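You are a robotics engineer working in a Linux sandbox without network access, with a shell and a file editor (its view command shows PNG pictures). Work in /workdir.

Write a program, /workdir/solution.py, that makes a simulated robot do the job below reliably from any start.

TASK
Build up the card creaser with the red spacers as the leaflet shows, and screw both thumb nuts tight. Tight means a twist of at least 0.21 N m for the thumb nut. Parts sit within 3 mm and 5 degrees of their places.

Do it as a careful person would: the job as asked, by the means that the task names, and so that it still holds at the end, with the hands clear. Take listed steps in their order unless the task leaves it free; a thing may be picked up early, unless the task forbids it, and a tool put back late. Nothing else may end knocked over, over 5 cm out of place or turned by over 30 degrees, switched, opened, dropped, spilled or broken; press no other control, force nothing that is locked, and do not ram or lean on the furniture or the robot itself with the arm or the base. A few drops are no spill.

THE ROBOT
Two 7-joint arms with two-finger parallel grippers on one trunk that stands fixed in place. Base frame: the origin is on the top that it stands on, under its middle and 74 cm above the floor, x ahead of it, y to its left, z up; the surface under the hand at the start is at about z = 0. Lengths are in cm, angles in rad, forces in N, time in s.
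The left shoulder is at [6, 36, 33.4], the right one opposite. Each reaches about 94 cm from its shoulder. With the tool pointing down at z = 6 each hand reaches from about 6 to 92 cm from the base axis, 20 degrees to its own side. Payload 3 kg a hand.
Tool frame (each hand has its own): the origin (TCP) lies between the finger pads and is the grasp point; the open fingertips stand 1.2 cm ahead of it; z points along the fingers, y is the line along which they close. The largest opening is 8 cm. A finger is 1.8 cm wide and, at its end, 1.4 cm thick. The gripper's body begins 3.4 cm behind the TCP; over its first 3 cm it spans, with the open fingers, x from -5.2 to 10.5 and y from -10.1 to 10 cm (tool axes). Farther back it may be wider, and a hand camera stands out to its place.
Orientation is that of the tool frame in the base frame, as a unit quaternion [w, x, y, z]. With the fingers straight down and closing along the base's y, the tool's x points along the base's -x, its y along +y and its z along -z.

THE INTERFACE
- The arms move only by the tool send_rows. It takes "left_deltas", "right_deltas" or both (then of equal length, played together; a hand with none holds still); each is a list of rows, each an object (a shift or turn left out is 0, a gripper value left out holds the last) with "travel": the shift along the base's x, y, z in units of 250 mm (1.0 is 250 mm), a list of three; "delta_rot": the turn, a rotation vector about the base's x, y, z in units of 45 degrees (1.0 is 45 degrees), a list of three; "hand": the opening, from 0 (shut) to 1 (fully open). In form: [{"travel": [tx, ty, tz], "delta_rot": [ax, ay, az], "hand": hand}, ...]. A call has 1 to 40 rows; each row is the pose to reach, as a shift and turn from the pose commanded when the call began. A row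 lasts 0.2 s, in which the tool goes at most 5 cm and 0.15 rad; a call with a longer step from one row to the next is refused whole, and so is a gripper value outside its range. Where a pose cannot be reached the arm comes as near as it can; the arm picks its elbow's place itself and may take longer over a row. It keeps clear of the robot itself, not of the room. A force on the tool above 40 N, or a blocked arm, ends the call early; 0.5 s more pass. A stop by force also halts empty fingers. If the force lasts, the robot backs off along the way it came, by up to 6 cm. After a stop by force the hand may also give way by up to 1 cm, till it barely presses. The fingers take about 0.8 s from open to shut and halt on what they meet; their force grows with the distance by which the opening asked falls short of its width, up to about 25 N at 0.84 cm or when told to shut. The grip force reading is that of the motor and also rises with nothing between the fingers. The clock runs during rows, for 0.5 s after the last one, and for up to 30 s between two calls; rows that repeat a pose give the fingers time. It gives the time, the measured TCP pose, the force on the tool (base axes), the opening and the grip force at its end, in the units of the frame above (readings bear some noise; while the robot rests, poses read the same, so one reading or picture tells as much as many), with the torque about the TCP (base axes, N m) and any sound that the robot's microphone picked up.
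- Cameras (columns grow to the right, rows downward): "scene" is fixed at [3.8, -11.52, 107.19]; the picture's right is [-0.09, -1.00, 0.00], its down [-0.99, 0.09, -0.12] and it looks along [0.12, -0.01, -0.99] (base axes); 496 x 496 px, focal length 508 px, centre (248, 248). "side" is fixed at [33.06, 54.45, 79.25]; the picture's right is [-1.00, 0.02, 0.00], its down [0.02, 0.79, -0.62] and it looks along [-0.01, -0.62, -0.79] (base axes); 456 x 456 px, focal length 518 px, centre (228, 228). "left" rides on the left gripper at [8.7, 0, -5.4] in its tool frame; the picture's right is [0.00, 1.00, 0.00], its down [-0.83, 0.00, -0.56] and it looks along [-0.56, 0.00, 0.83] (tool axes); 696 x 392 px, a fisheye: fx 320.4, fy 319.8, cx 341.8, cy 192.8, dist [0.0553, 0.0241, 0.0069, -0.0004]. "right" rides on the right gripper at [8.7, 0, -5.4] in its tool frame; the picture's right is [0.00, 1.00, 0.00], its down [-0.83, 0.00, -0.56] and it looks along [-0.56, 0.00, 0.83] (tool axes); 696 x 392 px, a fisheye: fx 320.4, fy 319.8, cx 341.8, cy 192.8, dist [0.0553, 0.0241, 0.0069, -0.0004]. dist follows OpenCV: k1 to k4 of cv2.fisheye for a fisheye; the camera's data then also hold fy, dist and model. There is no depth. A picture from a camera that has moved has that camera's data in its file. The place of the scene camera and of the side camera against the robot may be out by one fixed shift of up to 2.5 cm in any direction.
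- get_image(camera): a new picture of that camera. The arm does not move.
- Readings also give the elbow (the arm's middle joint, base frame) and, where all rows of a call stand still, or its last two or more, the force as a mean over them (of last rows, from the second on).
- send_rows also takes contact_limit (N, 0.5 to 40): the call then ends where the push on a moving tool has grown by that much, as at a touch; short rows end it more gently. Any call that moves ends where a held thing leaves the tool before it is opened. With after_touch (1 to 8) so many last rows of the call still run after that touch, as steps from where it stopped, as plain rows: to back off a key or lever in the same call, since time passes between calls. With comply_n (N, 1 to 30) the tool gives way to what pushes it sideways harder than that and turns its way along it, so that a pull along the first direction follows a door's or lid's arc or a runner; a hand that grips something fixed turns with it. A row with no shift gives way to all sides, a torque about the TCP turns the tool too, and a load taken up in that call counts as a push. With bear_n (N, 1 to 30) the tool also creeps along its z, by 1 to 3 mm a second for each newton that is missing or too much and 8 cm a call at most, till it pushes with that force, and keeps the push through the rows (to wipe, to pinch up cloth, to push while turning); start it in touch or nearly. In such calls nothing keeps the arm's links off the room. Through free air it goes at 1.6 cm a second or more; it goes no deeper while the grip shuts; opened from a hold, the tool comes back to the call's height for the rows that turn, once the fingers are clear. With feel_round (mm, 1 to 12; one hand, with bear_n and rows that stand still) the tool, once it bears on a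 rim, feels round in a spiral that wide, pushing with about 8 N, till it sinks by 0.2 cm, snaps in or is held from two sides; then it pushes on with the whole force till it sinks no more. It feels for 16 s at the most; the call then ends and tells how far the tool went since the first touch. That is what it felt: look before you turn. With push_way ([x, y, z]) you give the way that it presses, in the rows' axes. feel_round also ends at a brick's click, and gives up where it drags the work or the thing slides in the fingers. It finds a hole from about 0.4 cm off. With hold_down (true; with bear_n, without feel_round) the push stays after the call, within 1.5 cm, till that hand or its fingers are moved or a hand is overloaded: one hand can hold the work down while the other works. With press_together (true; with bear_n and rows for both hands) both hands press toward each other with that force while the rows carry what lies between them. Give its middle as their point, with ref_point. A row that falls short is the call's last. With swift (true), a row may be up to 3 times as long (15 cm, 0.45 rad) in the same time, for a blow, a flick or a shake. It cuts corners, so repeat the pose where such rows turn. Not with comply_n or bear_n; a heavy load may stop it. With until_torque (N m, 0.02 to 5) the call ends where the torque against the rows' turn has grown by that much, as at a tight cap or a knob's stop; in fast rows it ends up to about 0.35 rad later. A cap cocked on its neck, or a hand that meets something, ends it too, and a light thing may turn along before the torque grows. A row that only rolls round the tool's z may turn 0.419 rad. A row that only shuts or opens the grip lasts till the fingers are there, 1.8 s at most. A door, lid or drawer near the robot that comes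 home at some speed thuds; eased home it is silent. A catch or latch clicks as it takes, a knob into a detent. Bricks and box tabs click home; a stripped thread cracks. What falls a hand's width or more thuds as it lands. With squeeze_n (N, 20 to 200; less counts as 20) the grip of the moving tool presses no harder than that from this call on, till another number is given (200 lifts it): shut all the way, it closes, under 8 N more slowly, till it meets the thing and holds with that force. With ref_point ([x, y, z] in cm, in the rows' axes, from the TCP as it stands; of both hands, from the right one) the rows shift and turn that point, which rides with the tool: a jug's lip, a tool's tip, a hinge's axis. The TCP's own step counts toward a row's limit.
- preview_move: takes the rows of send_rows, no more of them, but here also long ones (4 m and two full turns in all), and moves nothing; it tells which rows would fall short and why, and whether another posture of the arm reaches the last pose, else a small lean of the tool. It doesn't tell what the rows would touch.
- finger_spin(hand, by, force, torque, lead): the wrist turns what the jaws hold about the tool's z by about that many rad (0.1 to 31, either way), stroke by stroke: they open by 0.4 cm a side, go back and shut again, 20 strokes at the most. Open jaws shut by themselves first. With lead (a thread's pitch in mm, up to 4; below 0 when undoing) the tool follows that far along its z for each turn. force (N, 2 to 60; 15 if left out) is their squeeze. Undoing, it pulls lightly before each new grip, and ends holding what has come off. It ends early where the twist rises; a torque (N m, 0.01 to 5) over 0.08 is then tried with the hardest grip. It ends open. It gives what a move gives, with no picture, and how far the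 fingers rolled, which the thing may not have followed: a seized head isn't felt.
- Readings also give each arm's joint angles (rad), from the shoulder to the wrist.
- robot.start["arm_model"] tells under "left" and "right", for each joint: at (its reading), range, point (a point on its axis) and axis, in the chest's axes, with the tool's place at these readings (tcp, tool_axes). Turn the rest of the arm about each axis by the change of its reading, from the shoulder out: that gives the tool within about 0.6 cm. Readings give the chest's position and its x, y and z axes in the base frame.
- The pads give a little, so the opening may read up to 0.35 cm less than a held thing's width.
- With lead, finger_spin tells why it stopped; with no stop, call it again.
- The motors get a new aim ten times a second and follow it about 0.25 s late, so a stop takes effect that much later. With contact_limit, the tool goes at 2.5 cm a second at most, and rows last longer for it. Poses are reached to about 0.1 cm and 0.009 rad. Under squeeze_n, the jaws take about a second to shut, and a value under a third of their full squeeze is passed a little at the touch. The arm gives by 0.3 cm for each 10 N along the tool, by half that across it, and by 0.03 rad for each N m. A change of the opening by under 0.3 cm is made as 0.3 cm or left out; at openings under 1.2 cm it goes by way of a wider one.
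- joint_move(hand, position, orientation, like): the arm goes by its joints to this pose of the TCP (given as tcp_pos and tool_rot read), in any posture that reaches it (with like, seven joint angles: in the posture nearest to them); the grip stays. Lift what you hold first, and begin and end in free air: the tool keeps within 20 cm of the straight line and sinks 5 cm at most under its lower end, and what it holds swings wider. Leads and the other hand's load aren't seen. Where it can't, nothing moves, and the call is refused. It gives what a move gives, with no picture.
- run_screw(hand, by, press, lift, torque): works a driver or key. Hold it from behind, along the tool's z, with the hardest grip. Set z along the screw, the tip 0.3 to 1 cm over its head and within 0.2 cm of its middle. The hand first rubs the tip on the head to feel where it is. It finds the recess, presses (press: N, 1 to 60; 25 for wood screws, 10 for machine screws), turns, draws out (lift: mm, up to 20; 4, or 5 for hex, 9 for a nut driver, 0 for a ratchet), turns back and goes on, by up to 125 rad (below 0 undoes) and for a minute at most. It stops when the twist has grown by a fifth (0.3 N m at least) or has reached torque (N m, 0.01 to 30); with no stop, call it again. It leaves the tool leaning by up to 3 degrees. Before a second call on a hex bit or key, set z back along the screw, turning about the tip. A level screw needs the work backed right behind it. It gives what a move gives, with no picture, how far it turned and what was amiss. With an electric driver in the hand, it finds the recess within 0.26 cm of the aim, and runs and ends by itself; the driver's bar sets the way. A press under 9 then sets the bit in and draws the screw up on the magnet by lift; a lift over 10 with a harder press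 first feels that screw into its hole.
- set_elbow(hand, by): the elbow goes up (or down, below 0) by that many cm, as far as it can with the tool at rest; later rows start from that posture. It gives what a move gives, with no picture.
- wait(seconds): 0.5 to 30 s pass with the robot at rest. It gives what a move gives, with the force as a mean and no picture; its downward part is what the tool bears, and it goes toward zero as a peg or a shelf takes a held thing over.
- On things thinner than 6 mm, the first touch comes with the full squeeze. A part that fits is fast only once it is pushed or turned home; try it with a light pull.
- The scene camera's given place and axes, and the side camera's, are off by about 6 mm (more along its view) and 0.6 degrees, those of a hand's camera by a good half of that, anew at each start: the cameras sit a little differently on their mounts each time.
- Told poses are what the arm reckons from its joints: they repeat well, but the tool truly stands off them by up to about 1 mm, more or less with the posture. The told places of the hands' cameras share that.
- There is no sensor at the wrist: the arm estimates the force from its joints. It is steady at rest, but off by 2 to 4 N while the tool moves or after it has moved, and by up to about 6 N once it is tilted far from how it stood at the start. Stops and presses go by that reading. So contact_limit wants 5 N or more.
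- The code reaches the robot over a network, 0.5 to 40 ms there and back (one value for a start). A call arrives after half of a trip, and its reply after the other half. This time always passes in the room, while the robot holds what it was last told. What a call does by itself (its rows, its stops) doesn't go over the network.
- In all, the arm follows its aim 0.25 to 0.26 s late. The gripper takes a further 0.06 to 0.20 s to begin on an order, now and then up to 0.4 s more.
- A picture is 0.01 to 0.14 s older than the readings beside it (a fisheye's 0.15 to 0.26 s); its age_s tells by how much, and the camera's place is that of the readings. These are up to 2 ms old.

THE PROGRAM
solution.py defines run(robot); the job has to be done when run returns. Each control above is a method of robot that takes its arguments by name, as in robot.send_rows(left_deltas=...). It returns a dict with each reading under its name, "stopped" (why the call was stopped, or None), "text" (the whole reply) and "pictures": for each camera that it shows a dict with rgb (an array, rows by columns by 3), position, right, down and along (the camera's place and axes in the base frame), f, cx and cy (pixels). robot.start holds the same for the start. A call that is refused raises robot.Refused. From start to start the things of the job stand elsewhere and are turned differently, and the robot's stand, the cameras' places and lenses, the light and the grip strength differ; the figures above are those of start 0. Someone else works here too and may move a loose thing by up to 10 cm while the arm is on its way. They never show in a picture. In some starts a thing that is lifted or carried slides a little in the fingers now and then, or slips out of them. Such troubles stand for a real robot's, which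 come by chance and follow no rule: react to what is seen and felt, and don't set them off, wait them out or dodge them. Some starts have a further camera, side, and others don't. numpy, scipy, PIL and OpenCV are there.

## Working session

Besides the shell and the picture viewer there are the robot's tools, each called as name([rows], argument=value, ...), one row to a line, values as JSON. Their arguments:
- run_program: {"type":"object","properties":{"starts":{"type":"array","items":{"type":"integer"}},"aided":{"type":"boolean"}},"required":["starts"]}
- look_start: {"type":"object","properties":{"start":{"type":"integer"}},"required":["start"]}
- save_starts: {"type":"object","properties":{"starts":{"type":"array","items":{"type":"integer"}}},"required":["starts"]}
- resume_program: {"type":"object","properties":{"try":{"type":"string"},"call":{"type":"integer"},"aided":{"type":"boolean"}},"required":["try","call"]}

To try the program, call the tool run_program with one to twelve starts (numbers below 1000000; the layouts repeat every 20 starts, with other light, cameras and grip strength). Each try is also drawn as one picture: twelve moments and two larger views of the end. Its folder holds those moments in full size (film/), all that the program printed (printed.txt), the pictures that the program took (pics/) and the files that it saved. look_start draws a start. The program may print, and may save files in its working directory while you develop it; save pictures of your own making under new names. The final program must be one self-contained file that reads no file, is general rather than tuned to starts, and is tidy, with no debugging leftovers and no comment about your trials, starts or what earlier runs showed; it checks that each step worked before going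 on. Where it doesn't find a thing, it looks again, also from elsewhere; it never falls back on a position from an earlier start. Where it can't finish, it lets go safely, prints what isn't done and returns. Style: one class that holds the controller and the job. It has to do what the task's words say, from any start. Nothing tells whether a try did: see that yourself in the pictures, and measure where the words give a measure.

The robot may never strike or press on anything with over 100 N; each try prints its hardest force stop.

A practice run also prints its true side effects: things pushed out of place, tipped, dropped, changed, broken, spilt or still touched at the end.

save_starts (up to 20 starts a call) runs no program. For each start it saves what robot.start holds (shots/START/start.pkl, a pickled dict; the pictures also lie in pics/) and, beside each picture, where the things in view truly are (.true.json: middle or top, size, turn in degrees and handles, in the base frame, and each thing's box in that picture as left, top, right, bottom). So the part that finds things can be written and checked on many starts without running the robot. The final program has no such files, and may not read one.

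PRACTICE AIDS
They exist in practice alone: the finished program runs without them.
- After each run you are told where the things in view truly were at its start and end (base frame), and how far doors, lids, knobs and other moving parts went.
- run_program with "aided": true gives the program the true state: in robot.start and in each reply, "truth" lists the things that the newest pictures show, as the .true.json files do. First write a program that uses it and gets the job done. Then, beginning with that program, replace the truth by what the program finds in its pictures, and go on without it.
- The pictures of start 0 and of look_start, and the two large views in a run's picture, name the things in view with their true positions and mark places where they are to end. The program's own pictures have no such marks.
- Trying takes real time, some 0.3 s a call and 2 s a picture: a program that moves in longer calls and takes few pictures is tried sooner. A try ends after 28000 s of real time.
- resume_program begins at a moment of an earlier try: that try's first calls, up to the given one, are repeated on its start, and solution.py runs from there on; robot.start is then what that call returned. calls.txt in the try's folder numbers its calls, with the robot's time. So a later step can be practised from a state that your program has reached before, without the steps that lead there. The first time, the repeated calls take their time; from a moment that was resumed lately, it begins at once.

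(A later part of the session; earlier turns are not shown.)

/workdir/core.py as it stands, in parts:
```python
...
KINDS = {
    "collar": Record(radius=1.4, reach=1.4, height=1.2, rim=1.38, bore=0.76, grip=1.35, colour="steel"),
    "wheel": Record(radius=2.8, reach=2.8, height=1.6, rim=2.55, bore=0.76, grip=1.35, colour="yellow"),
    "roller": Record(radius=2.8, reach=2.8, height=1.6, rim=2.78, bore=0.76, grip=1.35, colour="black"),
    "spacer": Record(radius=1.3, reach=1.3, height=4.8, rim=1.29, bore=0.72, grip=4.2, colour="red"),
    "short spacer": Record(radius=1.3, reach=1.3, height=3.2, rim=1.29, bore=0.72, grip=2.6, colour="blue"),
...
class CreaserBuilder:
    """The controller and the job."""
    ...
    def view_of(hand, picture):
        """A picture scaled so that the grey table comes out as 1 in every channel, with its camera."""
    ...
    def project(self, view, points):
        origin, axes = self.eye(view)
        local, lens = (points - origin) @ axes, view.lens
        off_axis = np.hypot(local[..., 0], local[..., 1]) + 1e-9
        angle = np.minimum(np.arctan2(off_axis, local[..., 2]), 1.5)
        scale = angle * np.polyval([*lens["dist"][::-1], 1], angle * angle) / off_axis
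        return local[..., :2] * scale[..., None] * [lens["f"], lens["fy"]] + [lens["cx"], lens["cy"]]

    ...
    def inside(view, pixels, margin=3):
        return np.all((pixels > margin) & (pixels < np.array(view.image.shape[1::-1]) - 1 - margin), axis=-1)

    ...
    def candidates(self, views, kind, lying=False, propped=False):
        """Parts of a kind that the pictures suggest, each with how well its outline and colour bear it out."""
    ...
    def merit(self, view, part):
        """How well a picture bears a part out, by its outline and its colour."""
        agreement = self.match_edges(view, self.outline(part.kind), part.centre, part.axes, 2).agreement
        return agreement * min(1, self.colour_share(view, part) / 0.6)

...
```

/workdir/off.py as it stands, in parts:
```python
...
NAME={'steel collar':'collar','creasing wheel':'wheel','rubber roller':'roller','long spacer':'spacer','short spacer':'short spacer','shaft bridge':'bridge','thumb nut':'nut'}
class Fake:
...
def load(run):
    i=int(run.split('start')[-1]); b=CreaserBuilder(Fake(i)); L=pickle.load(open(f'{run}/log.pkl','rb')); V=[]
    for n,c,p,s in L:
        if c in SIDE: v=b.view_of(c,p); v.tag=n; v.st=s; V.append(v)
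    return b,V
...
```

run_program(starts=[1,5,9,8,16,3], aided=true)

```text
start 1: the program ran to its end; ended at 1666 s after 933 calls; force stops 0; side effects: none; picture: runs/026_start1/film.png
truly, at the start (base frame, cm): steel collar middle [31.4, 37.9, 0.6], turned 99.0 degrees; creasing wheel middle [6.8, 12.4, 0.8], turned -142.0 degrees; long spacer middle [26.6, 27.3, 2.4], turned -90.0 degrees; creasing wheel middle [44.9, 43.7, 0.8], turned -177.0 degrees; steel collar middle [30.4, 21.7, 0.6], turned 65.0 degrees; steel collar middle [11.8, -18.0, 0.6], turned 159.0 degrees; rubber roller middle [32.6, -29.4, 0.8], turned -173.0 degrees; long spacer middle [24.4, -14.2, 2.4], turned 86.0 degrees; rubber roller middle [37.4, -0.4, 0.8], turned -109.0 degrees; steel collar middle [37.6, 25.9, 0.6], turned -167.0 degrees; shaft bridge middle [38.6, 12.1, 0.5], turned 113.0 degrees; thumb nut middle [47.0, 26.4, 0.9], turned 103.0 degrees; thumb nut middle [21.3, -8.1, 0.9], turned -55.0 degrees; creaser leaflet middle [58.4, -3.3, 13.3], turned -87.0 degrees; short spacer middle [25.0, 39.0, 1.6], turned -90.0 degrees
truly, at the end (base frame, cm): steel collar middle [31.4, 37.9, 0.6], turned 99.0 degrees; creasing wheel middle [6.8, 12.4, 0.8], turned -142.0 degrees; long spacer middle [26.6, 27.3, 2.4], turned -90.0 degrees; creasing wheel middle [44.9, 43.7, 0.8], turned -177.0 degrees; steel collar middle [38.8, 11.8, 1.6], turned 168.0 degrees; steel collar middle [33.4, 0.0, 1.2], turned -79.0 degrees; rubber roller middle [32.6, -29.4, 0.8], turned -173.0 degrees; long spacer middle [24.4, -14.2, 2.4], turned 86.0 degrees; rubber roller middle [37.5, -0.4, 0.8], turned -109.0 degrees; steel collar middle [23.5, 9.9, 2.0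], turned 163.0 degrees; shaft bridge middle [38.6, 12.1, 0.5], turned 113.0 degrees; thumb nut middle [47.0, 26.4, 0.9], turned 103.0 degrees; thumb nut middle [21.3, -8.1, 0.9], turned -55.0 degrees
[81] Setback: the collar slipped out of the fingers.
[132] Setback: the collar is no longer where it was.
[193] Setback: the collar slipped out of the fingers.
[245] Setback: the collar is no longer where it was.
[326] Setback: the collar is no longer where it was.
[411] Setback: the collar slipped out of the fingers.
[468] Setback: the collar is not between the fingers.
[524] Setback: the collar is not between the fingers.
[575] Setback: the collar is no longer where it was.
[626] Setback: the collar is no longer where it was.
[677] Setback: the collar is no longer where it was.
[727] Setback: the collar is no longer where it was.
[779] Setback: the collar is no longer where it was.
[830] Setback: the collar is no longer where it was.
[881] Setback: the collar is no longer where it was.
[931] Setback: the collar is no longer where it was.
[933] Not done: collar, wheel, roller, spacer, spacer, wheel, roller, collar, collar, bridge, nut, nut
real 1350 s

start 5: the program ran to its end; ended at 2749 s after 1428 calls; force stops 0; side effects: none; picture: runs/026_start5/film.png
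truly, at the start (base frame, cm): steel collar middle [29.7, 8.5, 0.6], turned -47.0 degrees; creasing wheel middle [11.3, 5.5, 0.8], turned 179.0 degrees; long spacer middle [38.8, 28.8, 2.4], turned 48.0 degrees; creasing wheel middle [32.1, 31.4, 0.8], turned 177.0 degrees; steel collar middle [32.8, 3.1, 0.6], turned 173.0 degrees; steel collar middle [23.8, -20.5, 0.6], turned -41.0 degrees; rubber roller middle [32.3, -29.3, 0.8], turned -72.0 degrees; long spacer middle [22.2, -29.2, 2.4], turned 98.0 degrees; rubber roller middle [47.4, -32.4, 0.8], turned 121.0 degrees; steel collar middle [30.5, -5.3, 0.6], turned -132.0 degrees; shaft bridge middle [33.2, -16.5, 0.5], turned -75.0 degrees; thumb nut middle [41.9, -2.0, 0.9], turned -176.0 degrees; thumb nut middle [15.0, -19.7, 0.9], turned 105.0 degrees; creaser leaflet middle [57.2, 1.2, 13.3], turned -87.0 degrees
truly, at the end (base frame, cm): steel collar middle [23.5, -0.1, 2.0], turned -42.0 degrees; creasing wheel middle [23.5, -0.2, 3.4], turned -16.0 degrees; long spacer middle [23.5, -0.2, 6.6], turned 10.0 degrees; creasing wheel middle [43.5, 4.8, 2.0], turned 117.0 degrees; steel collar middle [44.1, 5.3, 0.6], turned 143.0 degrees; steel collar middle [23.5, -5.9, 2.0], turned -25.0 degrees; rubber roller middle [42.1, -3.1, 2.3], turned 27.0 degrees; long spacer middle [31.8, -3.4, 1.3], turned -90.0 degrees; rubber roller middle [23.5, -5.8, 3.4], turned 160.0 degrees; steel collar middle [35.4, 11.0, 0.6], turned 55.0 degrees; shaft bridge middle [33.2, -16.5, 0.5], turned -75.0 degrees; thumb nut middle [42.0, -1.5, 0.9], turned -176.0 degrees; thumb nut middle [15.0, -19.7, 0.9], turned 105.0 degrees
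[88] Setback: the collar slipped out of the fingers.
[149] Setback: the collar slipped out of the fingers.
[186] Setback: the collar slipped out of the fingers.
[255] Setback: the collar slipped out of the fingers.
[308] Setback: the collar is not between the fingers.
[403] Setback: the wheel slipped out of the fingers.
[454] Setback: the wheel is no longer where it was.
[505] Setback: the wheel is no longer where it was.
[556] Setback: the wheel is no longer where it was.
[608] Setback: the wheel is no longer where it was.
[728] Setback: the roller slipped out of the fingers.
[832] Setback: the spacer slipped out of the fingers.
[942] Setback: the spacer slipped out of the fingers.
[987] Setback: no hand gets at the spacer at [32. -3.].
[1031] Setback: no hand gets at the spacer at [32. -3.].
[1075] Setback: no hand gets at the spacer at [32. -3.].
[1119] Setback: no hand gets at the spacer at [32. -3.].
[1163] Setback: no hand gets at the spacer at [32. -3.].
[1207] Setback: no hand gets at the spacer at [32. -3.].
[1251] Setback: no hand gets at the spacer at [32. -3.].
[1295] Setback: no hand gets at the spacer at [32. -3.].
[1339] Setback: no hand gets at the spacer at [32. -3.].
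[1383] Setback: no hand gets at the spacer at [32. -3.].
[1427] Setback: no hand gets at the spacer at [32. -3.].
[1428] Not done: spacer, wheel, roller, collar, collar, bridge, nut, nut
real 2901 s

start 9: the program ran to its end; ended at 2052 s after 1027 calls; force stops 0; side effects: none; picture: runs/026_start9/film.png
truly, at the start (base frame, cm): steel collar middle [29.9, -17.4, 0.6], turned -40.0 degrees; creasing wheel middle [19.9, 17.5, 0.8], turned -87.0 degrees; long spacer middle [20.9, 9.7, 2.4], turned -143.0 degrees; creasing wheel middle [45.8, 32.0, 0.8], turned -175.0 degrees; steel collar middle [32.6, 10.4, 0.6], turned -128.0 degrees; steel collar middle [35.0, -9.1, 0.6], turned 79.0 degrees; rubber roller middle [37.1, -31.5, 0.8], turned 13.0 degrees; long spacer middle [49.6, -32.9, 2.4], turned -20.0 degrees; rubber roller middle [13.2, -16.4, 0.8], turned 96.0 degrees; steel collar middle [14.3, 2.6, 0.6], turned 81.0 degrees; shaft bridge middle [40.4, 21.1, 0.5], turned -135.0 degrees; thumb nut middle [21.5, -28.5, 0.9], turned 68.0 degrees; thumb nut middle [40.9, -18.2, 0.9], turned 103.0 degrees; creaser leaflet middle [57.0, -5.6, 13.3], turned -92.0 degrees
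truly, at the end (base frame, cm): 
[112] Setback: the collar slipped out of the fingers.
[182] Setback: the collar slipped out of the fingers.
[253] Setback: the wheel slipped out of the fingers.
[346] Setback: the roller slipped out of the fingers.
[445] Setback: the spacer slipped out of the fingers.
[541] Setback: the spacer slipped out of the fingers.
[586] Setback: no hand gets at the spacer at [-4. 15.].
[630] Setback: no hand gets at the spacer at [-4. 15.].
[674] Setback: no hand gets at the spacer at [-4. 15.].
[718] Setback: no hand gets at the spacer at [-4. 15.].
[762] Setback: no hand gets at the spacer at [-4. 15.].
[806] Setback: no hand gets at the spacer at [-4. 15.].
[850] Setback: no hand gets at the spacer at [-4. 15.].
[894] Setback: no hand gets at the spacer at [-4. 15.].
[938] Setback: no hand gets at the spacer at [-4. 15.].
[982] Setback: no hand gets at the spacer at [-4. 15.].
[1026] Setback: no hand gets at the spacer at [-4. 15.].
[1027] Not done: spacer, wheel, roller, collar, collar, bridge, nut, nut
real 2427 s

start 8: the program ran to its end; ended at 1597 s after 1005 calls; force stops 0; side effects: none; picture: runs/026_start8/film.png
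truly, at the start (base frame, cm): steel collar middle [38.4, -1.4, 0.6], turned 107.0 degrees; creasing wheel middle [23.3, 11.3, 0.8], turned 1.0 degrees; long spacer middle [33.6, 17.5, 2.4], turned 90.0 degrees; creasing wheel middle [11.3, -13.0, 0.8], turned -83.0 degrees; steel collar middle [32.1, -10.9, 0.6], turned -82.0 degrees; steel collar middle [23.1, 1.5, 0.6], turned 34.0 degrees; rubber roller middle [42.4, -43.4, 0.8], turned -173.0 degrees; long spacer middle [32.8, -36.9, 2.4], turned 96.0 degrees; rubber roller middle [32.3, -28.1, 0.8], turned -15.0 degrees; steel collar middle [32.4, -0.2, 0.6], turned -161.0 degrees; shaft bridge middle [20.5, -33.4, 0.5], turned -169.0 degrees; thumb nut middle [44.9, 17.6, 0.9], turned 16.0 degrees; thumb nut middle [16.5, 4.1, 0.9], turned -50.0 degrees; creaser leaflet middle [57.6, -14.5, 13.3], turned -91.0 degrees; short spacer middle [25.0, -45.0, 1.6], turned -90.0 degrees
truly, at the end (base frame, cm): 
[76] Setback: the collar slipped out of the fingers.
[172] Setback: the collar slipped out of the fingers.
[232] Setback: the collar slipped out of the fingers.
[326] Setback: the wheel slipped out of the fingers.
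[355] Setback: the wheel is no longer where it was.
[407] Setback: the wheel is no longer where it was.
[437] Setback: the wheel is no longer where it was.
[553] Setback: the roller slipped out of the fingers.
[646] Setback: the spacer slipped out of the fingers.
[684] Setback: the spacer slipped out of the fingers.
[761] Setback: no hand gets at the spacer at [  8. -24.].
[783] Setback: no hand gets at the spacer at [  8. -24.].
[805] Setback: no hand gets at the spacer at [  8. -24.].
[827] Setback: no hand gets at the spacer at [  8. -24.].
[849] Setback: no hand gets at the spacer at [  8. -24.].
[871] Setback: no hand gets at the spacer at [  8. -24.].
[893] Setback: no hand gets at the spacer at [  8. -24.].
[915] Setback: no hand gets at the spacer at [  8. -24.].
[937] Setback: no hand gets at the spacer at [  8. -24.].
[959] Setback: no hand gets at the spacer at [  8. -24.].
[981] Setback: no hand gets at the spacer at [  8. -24.].
[1003] Setback: no hand gets at the spacer at [  8. -24.].
[1005] Not done: spacer, wheel, roller, collar, collar, bridge, nut, nut
real 1264 s

start 16: the program ran to its end; ended at 3264 s after 1647 calls; force stops 0; side effects: none; picture: runs/026_start16/film.png
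truly, at the start (base frame, cm): steel collar middle [11.4, 22.4, 0.6], turned -65.0 degrees; creasing wheel middle [40.7, 17.9, 0.8], turned -73.0 degrees; long spacer middle [20.4, 26.4, 2.4], turned -163.0 degrees; creasing wheel middle [31.3, 22.0, 0.8], turned -84.0 degrees; steel collar middle [41.6, -14.0, 0.6], turned 32.0 degrees; steel collar middle [39.4, -6.7, 0.6], turned -105.0 degrees; rubber roller middle [25.2, -21.4, 0.8], turned -138.0 degrees; long spacer middle [32.3, -26.1, 2.4], turned 89.0 degrees; rubber roller middle [12.6, -4.3, 0.8], turned -56.0 degrees; steel collar middle [27.2, 10.3, 0.6], turned 153.0 degrees; shaft bridge middle [8.6, -12.3, 0.5], turned 10.0 degrees; thumb nut middle [35.9, -13.9, 0.9], turned 34.0 degrees; thumb nut middle [34.0, -19.4, 0.9], turned 98.0 degrees; creaser leaflet middle [57.9, 1.6, 13.3], turned -96.0 degrees
truly, at the end (base frame, cm): steel collar middle [11.4, 22.4, 0.6], turned -65.0 degrees; creasing wheel middle [26.7, -21.5, 2.4], turned -118.0 degrees; long spacer middle [23.5, -5.9, 6.6], turned -104.0 degrees; creasing wheel middle [23.5, -0.1, 3.4], turned -104.0 degrees; steel collar middle [41.6, -14.0, 0.6], turned 32.0 degrees; steel collar middle [23.5, -5.8, 2.0], turned 109.0 degrees; rubber roller middle [25.2, -21.4, 0.8], turned -138.0 degrees; long spacer middle [23.5, -0.2, 6.6], turned 30.0 degrees; rubber roller middle [23.5, -5.8, 3.4], turned 156.0 degrees; steel collar middle [23.5, -0.1, 2.0], turned -30.0 degrees; shaft bridge middle [8.6, -12.3, 0.5], turned 10.0 degrees; thumb nut middle [35.9, -13.9, 0.9], turned 34.0 degrees; thumb nut middle [34.1, -19.4, 0.9], turned 98.0 degrees
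[88] Setback: the collar slipped out of the fingers.
[162] Setback: the collar slipped out of the fingers.
[217] Setback: the collar is not between the fingers.
[288] Setback: the wheel slipped out of the fingers.
[339] Setback: the wheel is no longer where it was.
[390] Setback: the wheel is no longer where it was.
[504] Setback: the roller slipped out of the fingers.
[601] Setback: the spacer slipped out of the fingers.
[652] Setback: the spacer is no longer where it was.
[707] Setback: the spacer is not between the fingers.
[762] Setback: the spacer is not between the fingers.
[812] Setback: the spacer is no longer where it was.
[868] Setback: the spacer is not between the fingers.
[1005] Setback: the spacer slipped out of the fingers.
[1084] Setback: the wheel is no longer where it was.
[1135] Setback: the wheel is no longer where it was.
[1186] Setback: the wheel is no longer where it was.
[1236] Setback: the wheel is no longer where it was.
[1288] Setback: the wheel is no longer where it was.
[1339] Setback: the wheel is no longer where it was.
[1390] Setback: the wheel is no longer where it was.
[1441] Setback: the wheel is no longer where it was.
[1491] Setback: the wheel is no longer where it was.
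[1542] Setback: the wheel is no longer where it was.
[1593] Setback: the wheel is no longer where it was.
[1644] Setback: the wheel is no longer where it was.
[1647] Not done: wheel, roller, collar, collar, bridge, nut, nut
real 3120 s

start 3: the program ran to its end; ended at 3467 s after 1905 calls; force stops 0; side effects: none; picture: runs/026_start3/film.png
truly, at the start (base frame, cm): steel collar middle [41.3, 19.4, 0.6], turned -127.0 degrees; creasing wheel middle [27.6, 32.1, 0.8], turned 101.0 degrees; long spacer middle [36.1, 33.4, 2.4], turned -144.0 degrees; creasing wheel middle [7.7, 13.4, 0.8], turned 117.0 degrees; steel collar middle [30.7, 15.4, 0.6], turned 135.0 degrees; steel collar middle [12.9, 6.1, 0.6], turned -104.0 degrees; rubber roller middle [41.7, -9.9, 0.8], turned -161.0 degrees; long spacer middle [31.6, -24.6, 2.4], turned -59.0 degrees; rubber roller middle [42.8, -22.6, 0.8], turned -51.0 degrees; steel collar middle [32.1, -11.8, 0.6], turned 39.0 degrees; shaft bridge middle [42.1, 1.6, 0.5], turned -63.0 degrees; thumb nut middle [28.6, -1.9, 0.9], turned -93.0 degrees; thumb nut middle [31.5, 23.9, 0.9], turned 13.0 degrees; creaser leaflet middle [58.8, 12.8, 13.3], turned -92.0 degrees; short spacer middle [25.0, 39.0, 1.6], turned -90.0 degrees
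truly, at the end (base frame, cm): steel collar middle [23.5, 9.8, 11.2], turned 11.0 degrees; creasing wheel middle [23.5, 9.9, 3.4], turned 101.0 degrees; long spacer middle [23.5, 4.1, 6.6], turned 78.0 degrees; creasing wheel middle [23.5, 9.9, 9.8], turned 50.0 degrees; steel collar middle [31.6, 24.1, 2.4], turned -15.0 degrees; steel collar middle [23.5, 9.8, 2.0], turned 123.0 degrees; rubber roller middle [23.5, 4.1, 3.4], turned 147.0 degrees; long spacer middle [23.5, 9.8, 6.6], turned 18.0 degrees; rubber roller middle [23.5, 4.1, 9.8], turned -44.0 degrees; steel collar middle [23.5, 4.1, 2.0], turned 3.0 degrees; shaft bridge middle [42.1, 1.6, 0.5], turned -63.0 degrees; thumb nut middle [28.6, -1.9, 0.9], turned -93.0 degrees; thumb nut middle [31.5, 23.9, 0.9], turned 13.0 degrees
[109] Setback: the collar slipped out of the fingers.
[168] Setback: the collar is not between the fingers.
[207] Setback: the collar slipped out of the fingers.
[299] Setback: the wheel slipped out of the fingers.
[350] Setback: the wheel is no longer where it was.
[460] Setback: the roller slipped out of the fingers.
[601] Setback: the spacer slipped out of the fingers.
[710] Setback: the spacer slipped out of the fingers.
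[846] Setback: the wheel slipped out of the fingers.
[962] Setback: the roller slipped out of the fingers.
[1038] Setback: the roller is no longer where it was.
[1157] Setback: the collar slipped out of the fingers.
[1208] Setback: the collar is no longer where it was.
[1259] Setback: the collar is no longer where it was.
[1339] Setback: the collar is no longer where it was.
[1390] Setback: the collar is no longer where it was.
[1441] Setback: the collar is no longer where it was.
[1491] Setback: the collar is no longer where it was.
[1541] Setback: the collar is no longer where it was.
[1592] Setback: the collar is no longer where it was.
[1646] Setback: the collar is no longer where it was.
[1700] Setback: the collar is no longer where it was.
[1751] Setback: the collar is no longer where it was.
[1802] Setback: the collar is no longer where it was.
[1853] Setback: the collar is no longer where it was.
[1903] Setback: the collar is no longer where it was.
[1905] Not done: collar, bridge, nut, nut
real 3080 s
```

```bash
cd /workdir; cat > t24.py <<'E'
import sys,re,pickle,numpy as np
from off import NAME
# after every survey: found parts that do not match the truth, and true loose parts not found
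for run in sys.argv[1:]:
    L=pickle.load(open(run+'/log.pkl','rb')); print('==',run); last=None
    for k,(tag,cam,p,st) in enumerate(L):
        if tag=='look_round' and k+1<len(L) and L[k+1][0]!='look_round':
            j=k
            while L[j][0]=='look_round': j-=1
            T={}
            for x in L[j+1:k+1]:
                for t in x[3].get('truth',[]): T[t['name'],tuple(np.round(t['centre'],0))]=t
            snap=pickle.loads(L[k+1][3]['info']['snap']); P=snap['parts']; out=[]
            for t in T.values():
                kind=NAME.get(t['name']); c=np.array(t['centre'])
                if kind is None or snap['base'] is None or (abs(c[0]-23.5)<.4 and abs(abs(c[1]-snap['base'].centre[1])-2.85)<.4): continue
                m=[q for q in P if q.kind==kind and np.linalg.norm(q.centre-c)<2.5]; q=min(m,key=lambda q:np.linalg.norm(q.centre-c)) if m else None
                tl=min(t['tilt'],180-t['tilt']); ft=q and np.degrees(np.arccos(min(1,abs(q.axes[2,2]))))
                if q is None or np.linalg.norm(q.centre-c)>.3 or abs(ft-tl)>6: out.append(f"BAD {kind}{c.tolist()}t{tl}->"+('none' if q is None else f"{(q.centre-c).round(1).tolist()}t{ft:.0f}m{getattr(q,'merit',0):.2f}"))
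                elif tl>3 or (c[2]>1.5 and kind not in('spacer','short spacer')): out.append(f"ok {kind}{c.round().tolist()}t{tl}m{getattr(q,'merit',0):.2f}")
            s=re.sub(r'm\d\.\d+','',' '.join(out))
            if out and s!=last and snap['seats']: print(j+1,k+1-j-1,st['call'],' | '.join(out))
            last=s
E
python t24.py runs/026_start*  | cut -c1-230
```

```text
== runs/026_start1
21 12 126 BAD collar[38.8, 11.8, 1.6]t0->[0.1, 0.1, -1.0]t0m0.82 | BAD bridge[38.6, 12.1, 0.5]t0->none
34 12 177 BAD collar[38.8, 11.8, 1.6]t0->[0.2, 0.1, -1.0]t0m0.75 | BAD bridge[38.6, 12.1, 0.5]t0->none
100 12 456 BAD collar[38.8, 11.8, 1.6]t0->[0.2, 0.1, -1.0]t0m0.79 | BAD collar[33.4, 0.0, 1.2]t35->[-0.0, 0.1, -0.6]t0m0.64 | BAD bridge[38.6, 12.1, 0.5]t0->none
114 12 513 BAD collar[38.8, 11.8, 1.6]t0->[0.2, 0.1, -1.0]t0m0.71 | BAD collar[33.4, 0.0, 1.2]t35->[-0.1, 0.1, -0.6]t0m0.62 | BAD bridge[38.6, 12.1, 0.5]t0->none
128 12 569 BAD collar[38.8, 11.8, 1.6]t0->[0.2, 0.2, -1.0]t0m0.72 | BAD collar[33.4, 0.0, 1.2]t35->[-0.0, 0.0, -0.6]t0m0.61 | BAD bridge[38.6, 12.1, 0.5]t0->none
141 12 620 BAD collar[38.8, 11.8, 1.6]t0->[0.2, 0.2, -1.0]t0m0.70 | BAD collar[33.4, 0.0, 1.2]t35->[-0.0, 0.1, -0.6]t0m0.66 | BAD bridge[38.6, 12.1, 0.5]t0->none
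154 12 671 BAD collar[38.8, 11.8, 1.6]t0->[0.2, 0.2, -1.0]t0m0.76 | BAD collar[33.4, 0.0, 1.2]t35->[-0.0, 0.0, -0.6]t0m0.66 | BAD bridge[38.6, 12.1, 0.5]t0->none
167 12 722 BAD collar[38.8, 11.8, 1.6]t0->[0.2, 0.1, -1.0]t0m0.73 | BAD collar[33.4, 0.0, 1.2]t35->[-0.0, 0.1, -0.6]t0m0.63 | BAD bridge[38.6, 12.1, 0.5]t0->none
193 12 824 BAD collar[38.8, 11.8, 1.6]t0->[0.2, 0.1, -1.0]t0m0.75 | BAD collar[33.4, 0.0, 1.2]t35->[0.0, 0.0, -0.6]t0m0.62 | BAD bridge[38.6, 12.1, 0.5]t0->none
206 12 875 BAD collar[38.8, 11.8, 1.6]t0->[0.2, 0.2, -1.0]t0m0.74 | BAD collar[33.4, 0.0, 1.2]t35->[0.0, 0.0, -0.6]t0m0.61 | BAD bridge[38.6, 12.1, 0.5]t0->none
219 12 926 BAD collar[38.8, 11.8, 1.6]t0->[0.2, 0.1, -1.0]t0m0.82 | BAD collar[33.4, 0.0, 1.2]t35->[-0.0, 0.0, -0.6]t0m0.63 | BAD bridge[38.6, 12.1, 0.5]t0->none
== runs/026_start16
65 12 333 BAD wheel[26.7, -21.5, 2.4]t0->[-0.2, -0.7, -1.6]t0m0.72 | BAD roller[25.2, -21.4, 0.8]t0->none
91 12 435 BAD wheel[26.7, -21.5, 2.4]t0->[-0.3, -0.7, -1.6]t0m0.74 | BAD roller[25.2, -21.4, 0.8]t0->none
116 12 549 BAD wheel[26.7, -21.5, 2.4]t0->[-0.2, -0.7, -1.6]t0m0.72 | BAD roller[25.2, -21.4, 0.8]t0->none | ok roller[34.0, -19.0, 3.0]t0m0.94 | BAD nut[34.0, -19.4, 0.9]t0->none
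139 12 646 BAD wheel[26.7, -21.5, 2.4]t0->[-0.2, -0.7, -1.6]t0m0.75 | BAD collar[41.6, -14.0, 0.6]t0->none | BAD roller[25.2, -21.4, 0.8]t0->none | BAD spacer[42.1, -14.1, 3.6]t0->[0.3, -0.3, -1.2]t0m0.85
152 12 697 BAD wheel[26.7, -21.5, 2.4]t0->[-0.2, -0.7, -1.6]t0m0.69 | BAD collar[41.6, -14.0, 0.6]t0->none | BAD roller[25.2, -21.4, 0.8]t0->none | BAD spacer[42.1, -14.1, 3.6]t0->[0.2, -0.3, -1.2]t0m0.80
166 12 752 BAD wheel[26.7, -21.5, 2.4]t0->[-0.2, -0.7, -1.6]t0m0.70 | BAD collar[41.6, -14.0, 0.6]t0->none | BAD roller[25.2, -21.4, 0.8]t0->none | BAD spacer[42.1, -14.1, 3.6]t0->[0.3, -0.3, -1.2]t0m0.84
180 12 807 BAD wheel[26.7, -21.5, 2.4]t0->[-0.2, -0.7, -1.6]t0m0.76 | BAD collar[41.6, -14.0, 0.6]t0->none | BAD roller[25.2, -21.4, 0.8]t0->none | BAD spacer[42.1, -14.1, 3.6]t0->[0.2, -0.3, -1.2]t0m0.84
193 12 857 BAD wheel[26.7, -21.5, 2.4]t0->[-0.2, -0.7, -1.6]t0m0.76 | BAD collar[41.6, -14.0, 0.6]t0->none | BAD roller[25.2, -21.4, 0.8]t0->none | BAD spacer[42.1, -14.1, 3.6]t0->[0.2, -0.2, -1.2]t0m0.71
207 12 913 BAD wheel[26.7, -21.5, 2.4]t0->[-0.2, -0.7, -1.6]t0m0.76 | BAD collar[41.6, -14.0, 0.6]t0->none | BAD roller[25.2, -21.4, 0.8]t0->none | BAD spacer[42.1, -14.1, 3.6]t0->[0.2, -0.3, -1.2]t0m0.86
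236 12 1050 BAD wheel[26.7, -21.5, 2.4]t0->[-0.2, -0.7, -1.6]t0m0.70 | BAD roller[25.2, -21.4, 0.8]t0->none
== runs/026_start3
67 12 344 BAD wheel[25.4, 16.9, 1.5]t18->[0.0, 0.1, -0.7]t0m0.60
105 12 505 ok wheel[25.0, 17.0, 2.0]t18m0.73 | ok roller[29.0, 14.0, 2.0]t42m0.90
135 12 646 BAD wheel[25.4, 16.9, 1.5]t18->[0.0, 0.1, -0.7]t0m0.60 | BAD spacer[40.5, 2.9, 3.4]t0->[0.2, -0.0, -1.0]t0m0.81 | BAD bridge[42.1, 1.6, 0.5]t0->none
160 12 755 ok spacer[26.0, 26.0, 1.0]t90m0.99 | ok wheel[25.0, 17.0, 2.0]t18m0.88
189 12 892 ok wheel[41.0, 22.0, 2.0]t17m0.93
214 12 1007 BAD collar[40.9, 19.5, 0.6]t0->none | ok roller[43.0, 20.0, 2.0]t21m0.91
231 12 1084 BAD collar[41.1, 19.4, 0.6]t0->none | ok roller[42.0, 19.0, 2.0]t0m0.94
256 12 1202 BAD collar[31.6, 24.1, 2.4]t0->[-0.0, 0.9, -1.8]t0m0.77 | BAD nut[31.5, 23.9, 0.9]t0->none
269 12 1253 BAD collar[31.6, 24.1, 2.4]t0->[-0.0, 1.0, -1.8]t0m0.78 | BAD nut[31.5, 23.9, 0.9]t0->none
301 12 1384 BAD collar[31.6, 24.1, 2.4]t0->[-0.0, 1.0, -1.8]t0m0.75 | BAD nut[31.5, 23.9, 0.9]t0->[0.2, -2.3, 0.8]t45m0.62
314 12 1435 BAD collar[31.6, 24.1, 2.4]t0->[-0.0, 1.0, -1.8]t0m0.74 | BAD nut[31.5, 23.9, 0.9]t0->none
327 12 1486 BAD collar[31.6, 24.1, 2.4]t0->[-0.0, 1.0, -1.8]t0m0.71 | BAD nut[31.5, 23.9, 0.9]t0->[0.1, -1.1, 0.5]t45m0.61
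340 12 1536 BAD collar[31.6, 24.1, 2.4]t0->[-0.0, 0.9, -1.8]t0m0.77 | BAD nut[31.5, 23.9, 0.9]t0->none
353 12 1586 BAD collar[31.6, 24.1, 2.4]t0->[-0.0, 1.0, -1.8]t0m0.71 | BAD nut[31.5, 23.9, 0.9]t0->none
366 12 1638 BAD collar[31.6, 24.1, 2.4]t0->[0.0, 0.9, -1.8]t0m0.78 | BAD nut[31.5, 23.9, 0.9]t0->none
379 12 1693 BAD collar[31.6, 24.1, 2.4]t0->[-0.0, 1.0, -1.8]t0m0.73 | BAD nut[31.5, 23.9, 0.9]t0->none
392 12 1746 BAD collar[31.6, 24.1, 2.4]t0->[-0.0, 0.9, -1.8]t0m0.76 | BAD nut[31.5, 23.9, 0.9]t0->none
405 12 1796 BAD collar[31.6, 24.1, 2.4]t0->[-0.0, 1.0, -1.8]t0m0.72 | BAD nut[31.5, 23.9, 0.9]t0->[0.1, -1.2, 0.8]t46m0.71
418 12 1847 BAD collar[31.6, 24.1, 2.4]t0->[-0.0, 0.9, -1.8]t0m0.77 | BAD nut[31.5, 23.9, 0.9]t0->none
431 12 1898 BAD collar[31.6, 24.1, 2.4]t0->[-0.0, 1.0, -1.8]t0m0.75 | BAD nut[31.5, 23.9, 0.9]t0->none
== runs/026_start5
23 6 110 ok collar[26.0, 6.0, 1.0]t90m0.73
60 6 277 ok collar[26.0, 4.0, 2.0]t0m0.86
91 12 448 BAD wheel[43.5, 4.8, 2.0]t0->[0.5, 0.2, -1.2]t0m0.70 | BAD collar[44.1, 5.3, 0.6]t0->none
168 12 773 BAD wheel[43.5, 4.8, 2.0]t0->[0.5, 0.2, -1.2]t0m0.71 | BAD collar[44.1, 5.3, 0.6]t0->none | ok roller[42.0, -3.0, 2.0]t38m0.88 | BAD nut[42.0, -1.5, 0.9]t0->none
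191 12 877 BAD spacer[34.0, -16.5, 3.4]t0->[-0.0, -0.5, -1.0]t0m0.93 | BAD wheel[43.5, 4.8, 2.0]t0->[0.5, 0.2, -1.2]t0m0.73 | BAD collar[44.1, 5.3, 0.6]t0->none | ok roller[42.0, -3.0, 2.0]t38m0.87 | BAD bridge[33.2, -16.5, 0.5]t0
== runs/026_start8
19 6 99 ok collar[24.0, -20.0, 2.0]t0m0.83
38 6 194 ok collar[28.0, -13.0, 2.0]t0m0.82
70 6 348 BAD wheel[26.8, -22.6, 1.5]t18->[-0.1, -0.2, -0.7]t0m0.60
77 12 400 BAD wheel[26.8, -22.6, 1.5]t18->[-0.2, -0.2, -0.7]t0m0.61
90 6 430 BAD wheel[26.8, -22.6, 1.5]t18->[-0.1, -0.2, -0.7]t0m0.60
97 12 482 ok wheel[27.0, -23.0, 2.0]t18m0.90
== runs/026_start9
27 6 134 ok collar[41.0, -15.0, 1.0]t90m0.71
78 12 391 BAD roller[42.4, -18.2, 2.3]t38->none | ok collar[41.0, -15.0, 1.0]t90m0.79 | BAD nut[40.7, -18.4, 0.9]t0->none
101 12 490 BAD collar[28.1, 9.6, 0.6]t0->none | BAD roller[42.4, -18.2, 2.3]t38->none | ok collar[41.0, -15.0, 1.0]t90m0.76 | BAD nut[40.7, -18.4, 0.9]t0->none
```

```bash
cd /workdir; export OMP_NUM_THREADS=1; cat > mksurv.py <<'E'
from off import *
import sys
# distinct surveys with truth -> surv/N.pkl
import os; os.makedirs('surv',exist_ok=True); n=len(glob.glob('surv/*.pkl'))
for run in sys.argv[1:]:
    L=pickle.load(open(run+'/log.pkl','rb')); last=None
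    for k,(tag,cam,p,st) in enumerate(L):
        if tag=='look_round' and (k+1==len(L) or L[k+1][0]!='look_round'):
            j=k
            while j>=0 and L[j][0]=='look_round': j-=1
            if j<0: continue
            T={}
            for x in L[j+1:j+13]:
                for t in x[3].get('truth',[]):
                    if not any(u['name']==t['name'] and np.allclose(u['centre'],t['centre'],atol=.5) for u in T.values()): T[len(T)]=t
            snap=pickle.loads(L[j+1][3]['info']['snap'])
            if not snap['seats']: continue
            T=[t for t in T.values() if t['name'] in NAME and not(abs(t['centre'][0]-23.5)<.4 and abs(abs(t['centre'][1]-snap['base'].centre[1])-2.85)<.4)]
            key=sorted((t['name'],*np.round(t['centre']).tolist()) for t in T)
            if key!=last: pickle.dump((run,[(x[1],x[2]) for x in L[j+1:min(k+1,j+13)]],snap,T),open(f'surv/{n}.pkl','wb')); n+=1
            last=key
print(n)
E
python mksurv.py runs/026_start* runs/020_start{5,8,9,12}
cat >> off.py <<'E'
def surv(n):
    run,P,snap,T=pickle.load(open(f'/workdir/surv/{n}.pkl','rb')); b=CreaserBuilder(Fake(int(run.split('start')[-1]))); vars(b).update(snap); b.held=None
    for t in T: t['kind']=NAME[t['name']]; t['c']=np.array(t['centre'],float); t['tl']=min(t['tilt'],180-t['tilt'])
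    return b,[b.view_of(c,p) for c,p in P],T
def tiltof(p): return np.degrees(np.arccos(min(1,abs(p.axes[2,2]))))
E
cat > t25.py <<'E'
from off import *
import sys
out=[]
for n in range(int(sys.argv[1]),len(glob.glob('surv/*')),2):
    b,V,T=surv(n); V=V[:6]
    for k in KINDS:
        for p in b.candidates(V,k):
            if p.merit<.55: continue
            m=sorted([0]*4+[b.merit(v,p) for v in V if b.inside(v,b.project(v,p.centre),8)],reverse=True)
            ns=sum(bool(b.inside(v,b.project(v,p.centre),8)) for v in V)
            t=min((t for t in T if t['kind']==k),key=lambda t:np.linalg.norm(t['c']-p.centre),default=None)
            good=t is not None and np.linalg.norm(t['c']-p.centre)<.35 and t['tl']<5
            out.append((n,k,good,ns,m[:6],p.centre))
pickle.dump(out,open(f'o{sys.argv[1]}.pkl','wb'))
E
python t25.py 0 & python t25.py 1; wait; python - <<'E'
import pickle,numpy as np
np.set_printoptions(precision=2,suppress=True,linewidth=200)
o=pickle.load(open('o0.pkl','rb'))+pickle.load(open('o1.pkl','rb'))
for k in(2,3,4):
    g=np.array([np.mean(m[:min(k,max(ns,2))]) for n,kk,good,ns,m,c in o if good]); f=np.array([np.mean(m[:min(k,max(ns,2))]) for n,kk,good,ns,m,c in o if not good])
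    print(k,len(g),'good pct',np.percentile(g,[0,1,3,10,30,50]),'bad',len(f),np.sort(f)[::-1][:24])
print(np.bincount([x[3] for x in o]))
E
```

```text
2 468 good pct [0.55 0.67 0.74 0.82 0.88 0.91] bad 39 [0.99 0.99 0.98 0.97 0.97 0.96 0.96 0.96 0.95 0.93 0.92 0.92 0.9  0.89 0.88 0.85 0.85 0.82 0.8  0.8  0.77 0.77 0.69 0.68]
3 468 good pct [0.43 0.51 0.68 0.79 0.85 0.88] bad 39 [0.98 0.98 0.96 0.96 0.96 0.96 0.95 0.92 0.92 0.91 0.9  0.9  0.88 0.87 0.84 0.83 0.76 0.68 0.64 0.63 0.63 0.62 0.62 0.61]
4 468 good pct [0.43 0.47 0.64 0.74 0.82 0.86] bad 39 [0.98 0.98 0.95 0.95 0.94 0.92 0.91 0.9  0.89 0.88 0.87 0.87 0.87 0.84 0.82 0.71 0.65 0.6  0.59 0.58 0.57 0.56 0.55 0.55]
[  0   0   0  68 140 204  95]Traceback (most recent call last):
  File "/workdir/mksurv.py", line 16, in <module>
    snap=pickle.loads(L[j+1][3]['info']['snap'])
                      ~~~~~~~~~~~~~~~~~^^^^^^^^
KeyError: 'snap'
```

```bash
cd /workdir; ls; cat build.sh; wc -l src/*.py; cat ed1.py; cat solution.py
```

```text
__pycache__
basepos.py
bases.json
build.sh
camlib.py
core.py
dev.py
devlib.py
ed1.py
ed2.py
ed3.py
ed4.py
ed5.py
ed6.py
ed7.py
exp1.py
exp2.py
exp3.py
exp4.py
exp5.py
fitplate.py
kin.py
mksurv.py
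mont.py
o0.pkl
o1.pkl
o1.txt
o2.txt
off.py
ov.py
pics
plantest.py
prof.py
rec.py
runs
short.sh
shots
solution.py
src
start0
surv
t1.py
t10.py
t11.py
t12.py
t13.py
t14.py
t15.py
t16.py
t17.py
t18.py
t19.py
t2.py
t20.py
t21.py
t22.py
t23.py
t24.py
t25.py
t3.py
t4.py
t5.py
t6.py
t7.py
t8.py
t9.py
tri.py
truth.py
v
vis.py
x.pkl
cat src/*.py > core.py
  103 src/00_head.py
  277 src/10_motion.py
  231 src/20_vision.py
   85 src/25_find.py
  191 src/30_plan.py
  105 src/35_survey.py
  311 src/40_job.py
 1303 total
import re,glob
def find(test):
    fs=[f for f in sorted(glob.glob('src/*.py')) if test(open(f).read())]; assert len(fs)==1,fs; return fs[0]
def sub(*x):
    a,b=x[-2:]
    try: f=find(lambda s:a in s)
    except AssertionError as e: raise SystemExit(f'sub {a!r} {e}')
    s=open(f).read(); assert s.count(a)==1,(f,a,s.count(a)); open(f,'w').write(s.replace(a,b))
def method(*x):
    name,new=x[-2:]; f=find(lambda s:'    def '+name+'(' in s)
    s=open(f).read(); m=re.search(r'^(    @\w+\n)?    def '+name+r'\(.*?(?=^\n*    (?:def |@|# -----)|^\n*def |^\n*\Z)',s,re.S|re.M); assert m,name
    open(f,'w').write(s[:m.start()]+new.strip('\n')+('\n' if new.strip() else '')+s[m.end()+(0 if new.strip() else 1):])
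import sys; sys.path.insert(0,'/workdir')
import dev,exp5
def run(robot): dev.main(robot,exp5.Dropper,exp5.job)
```

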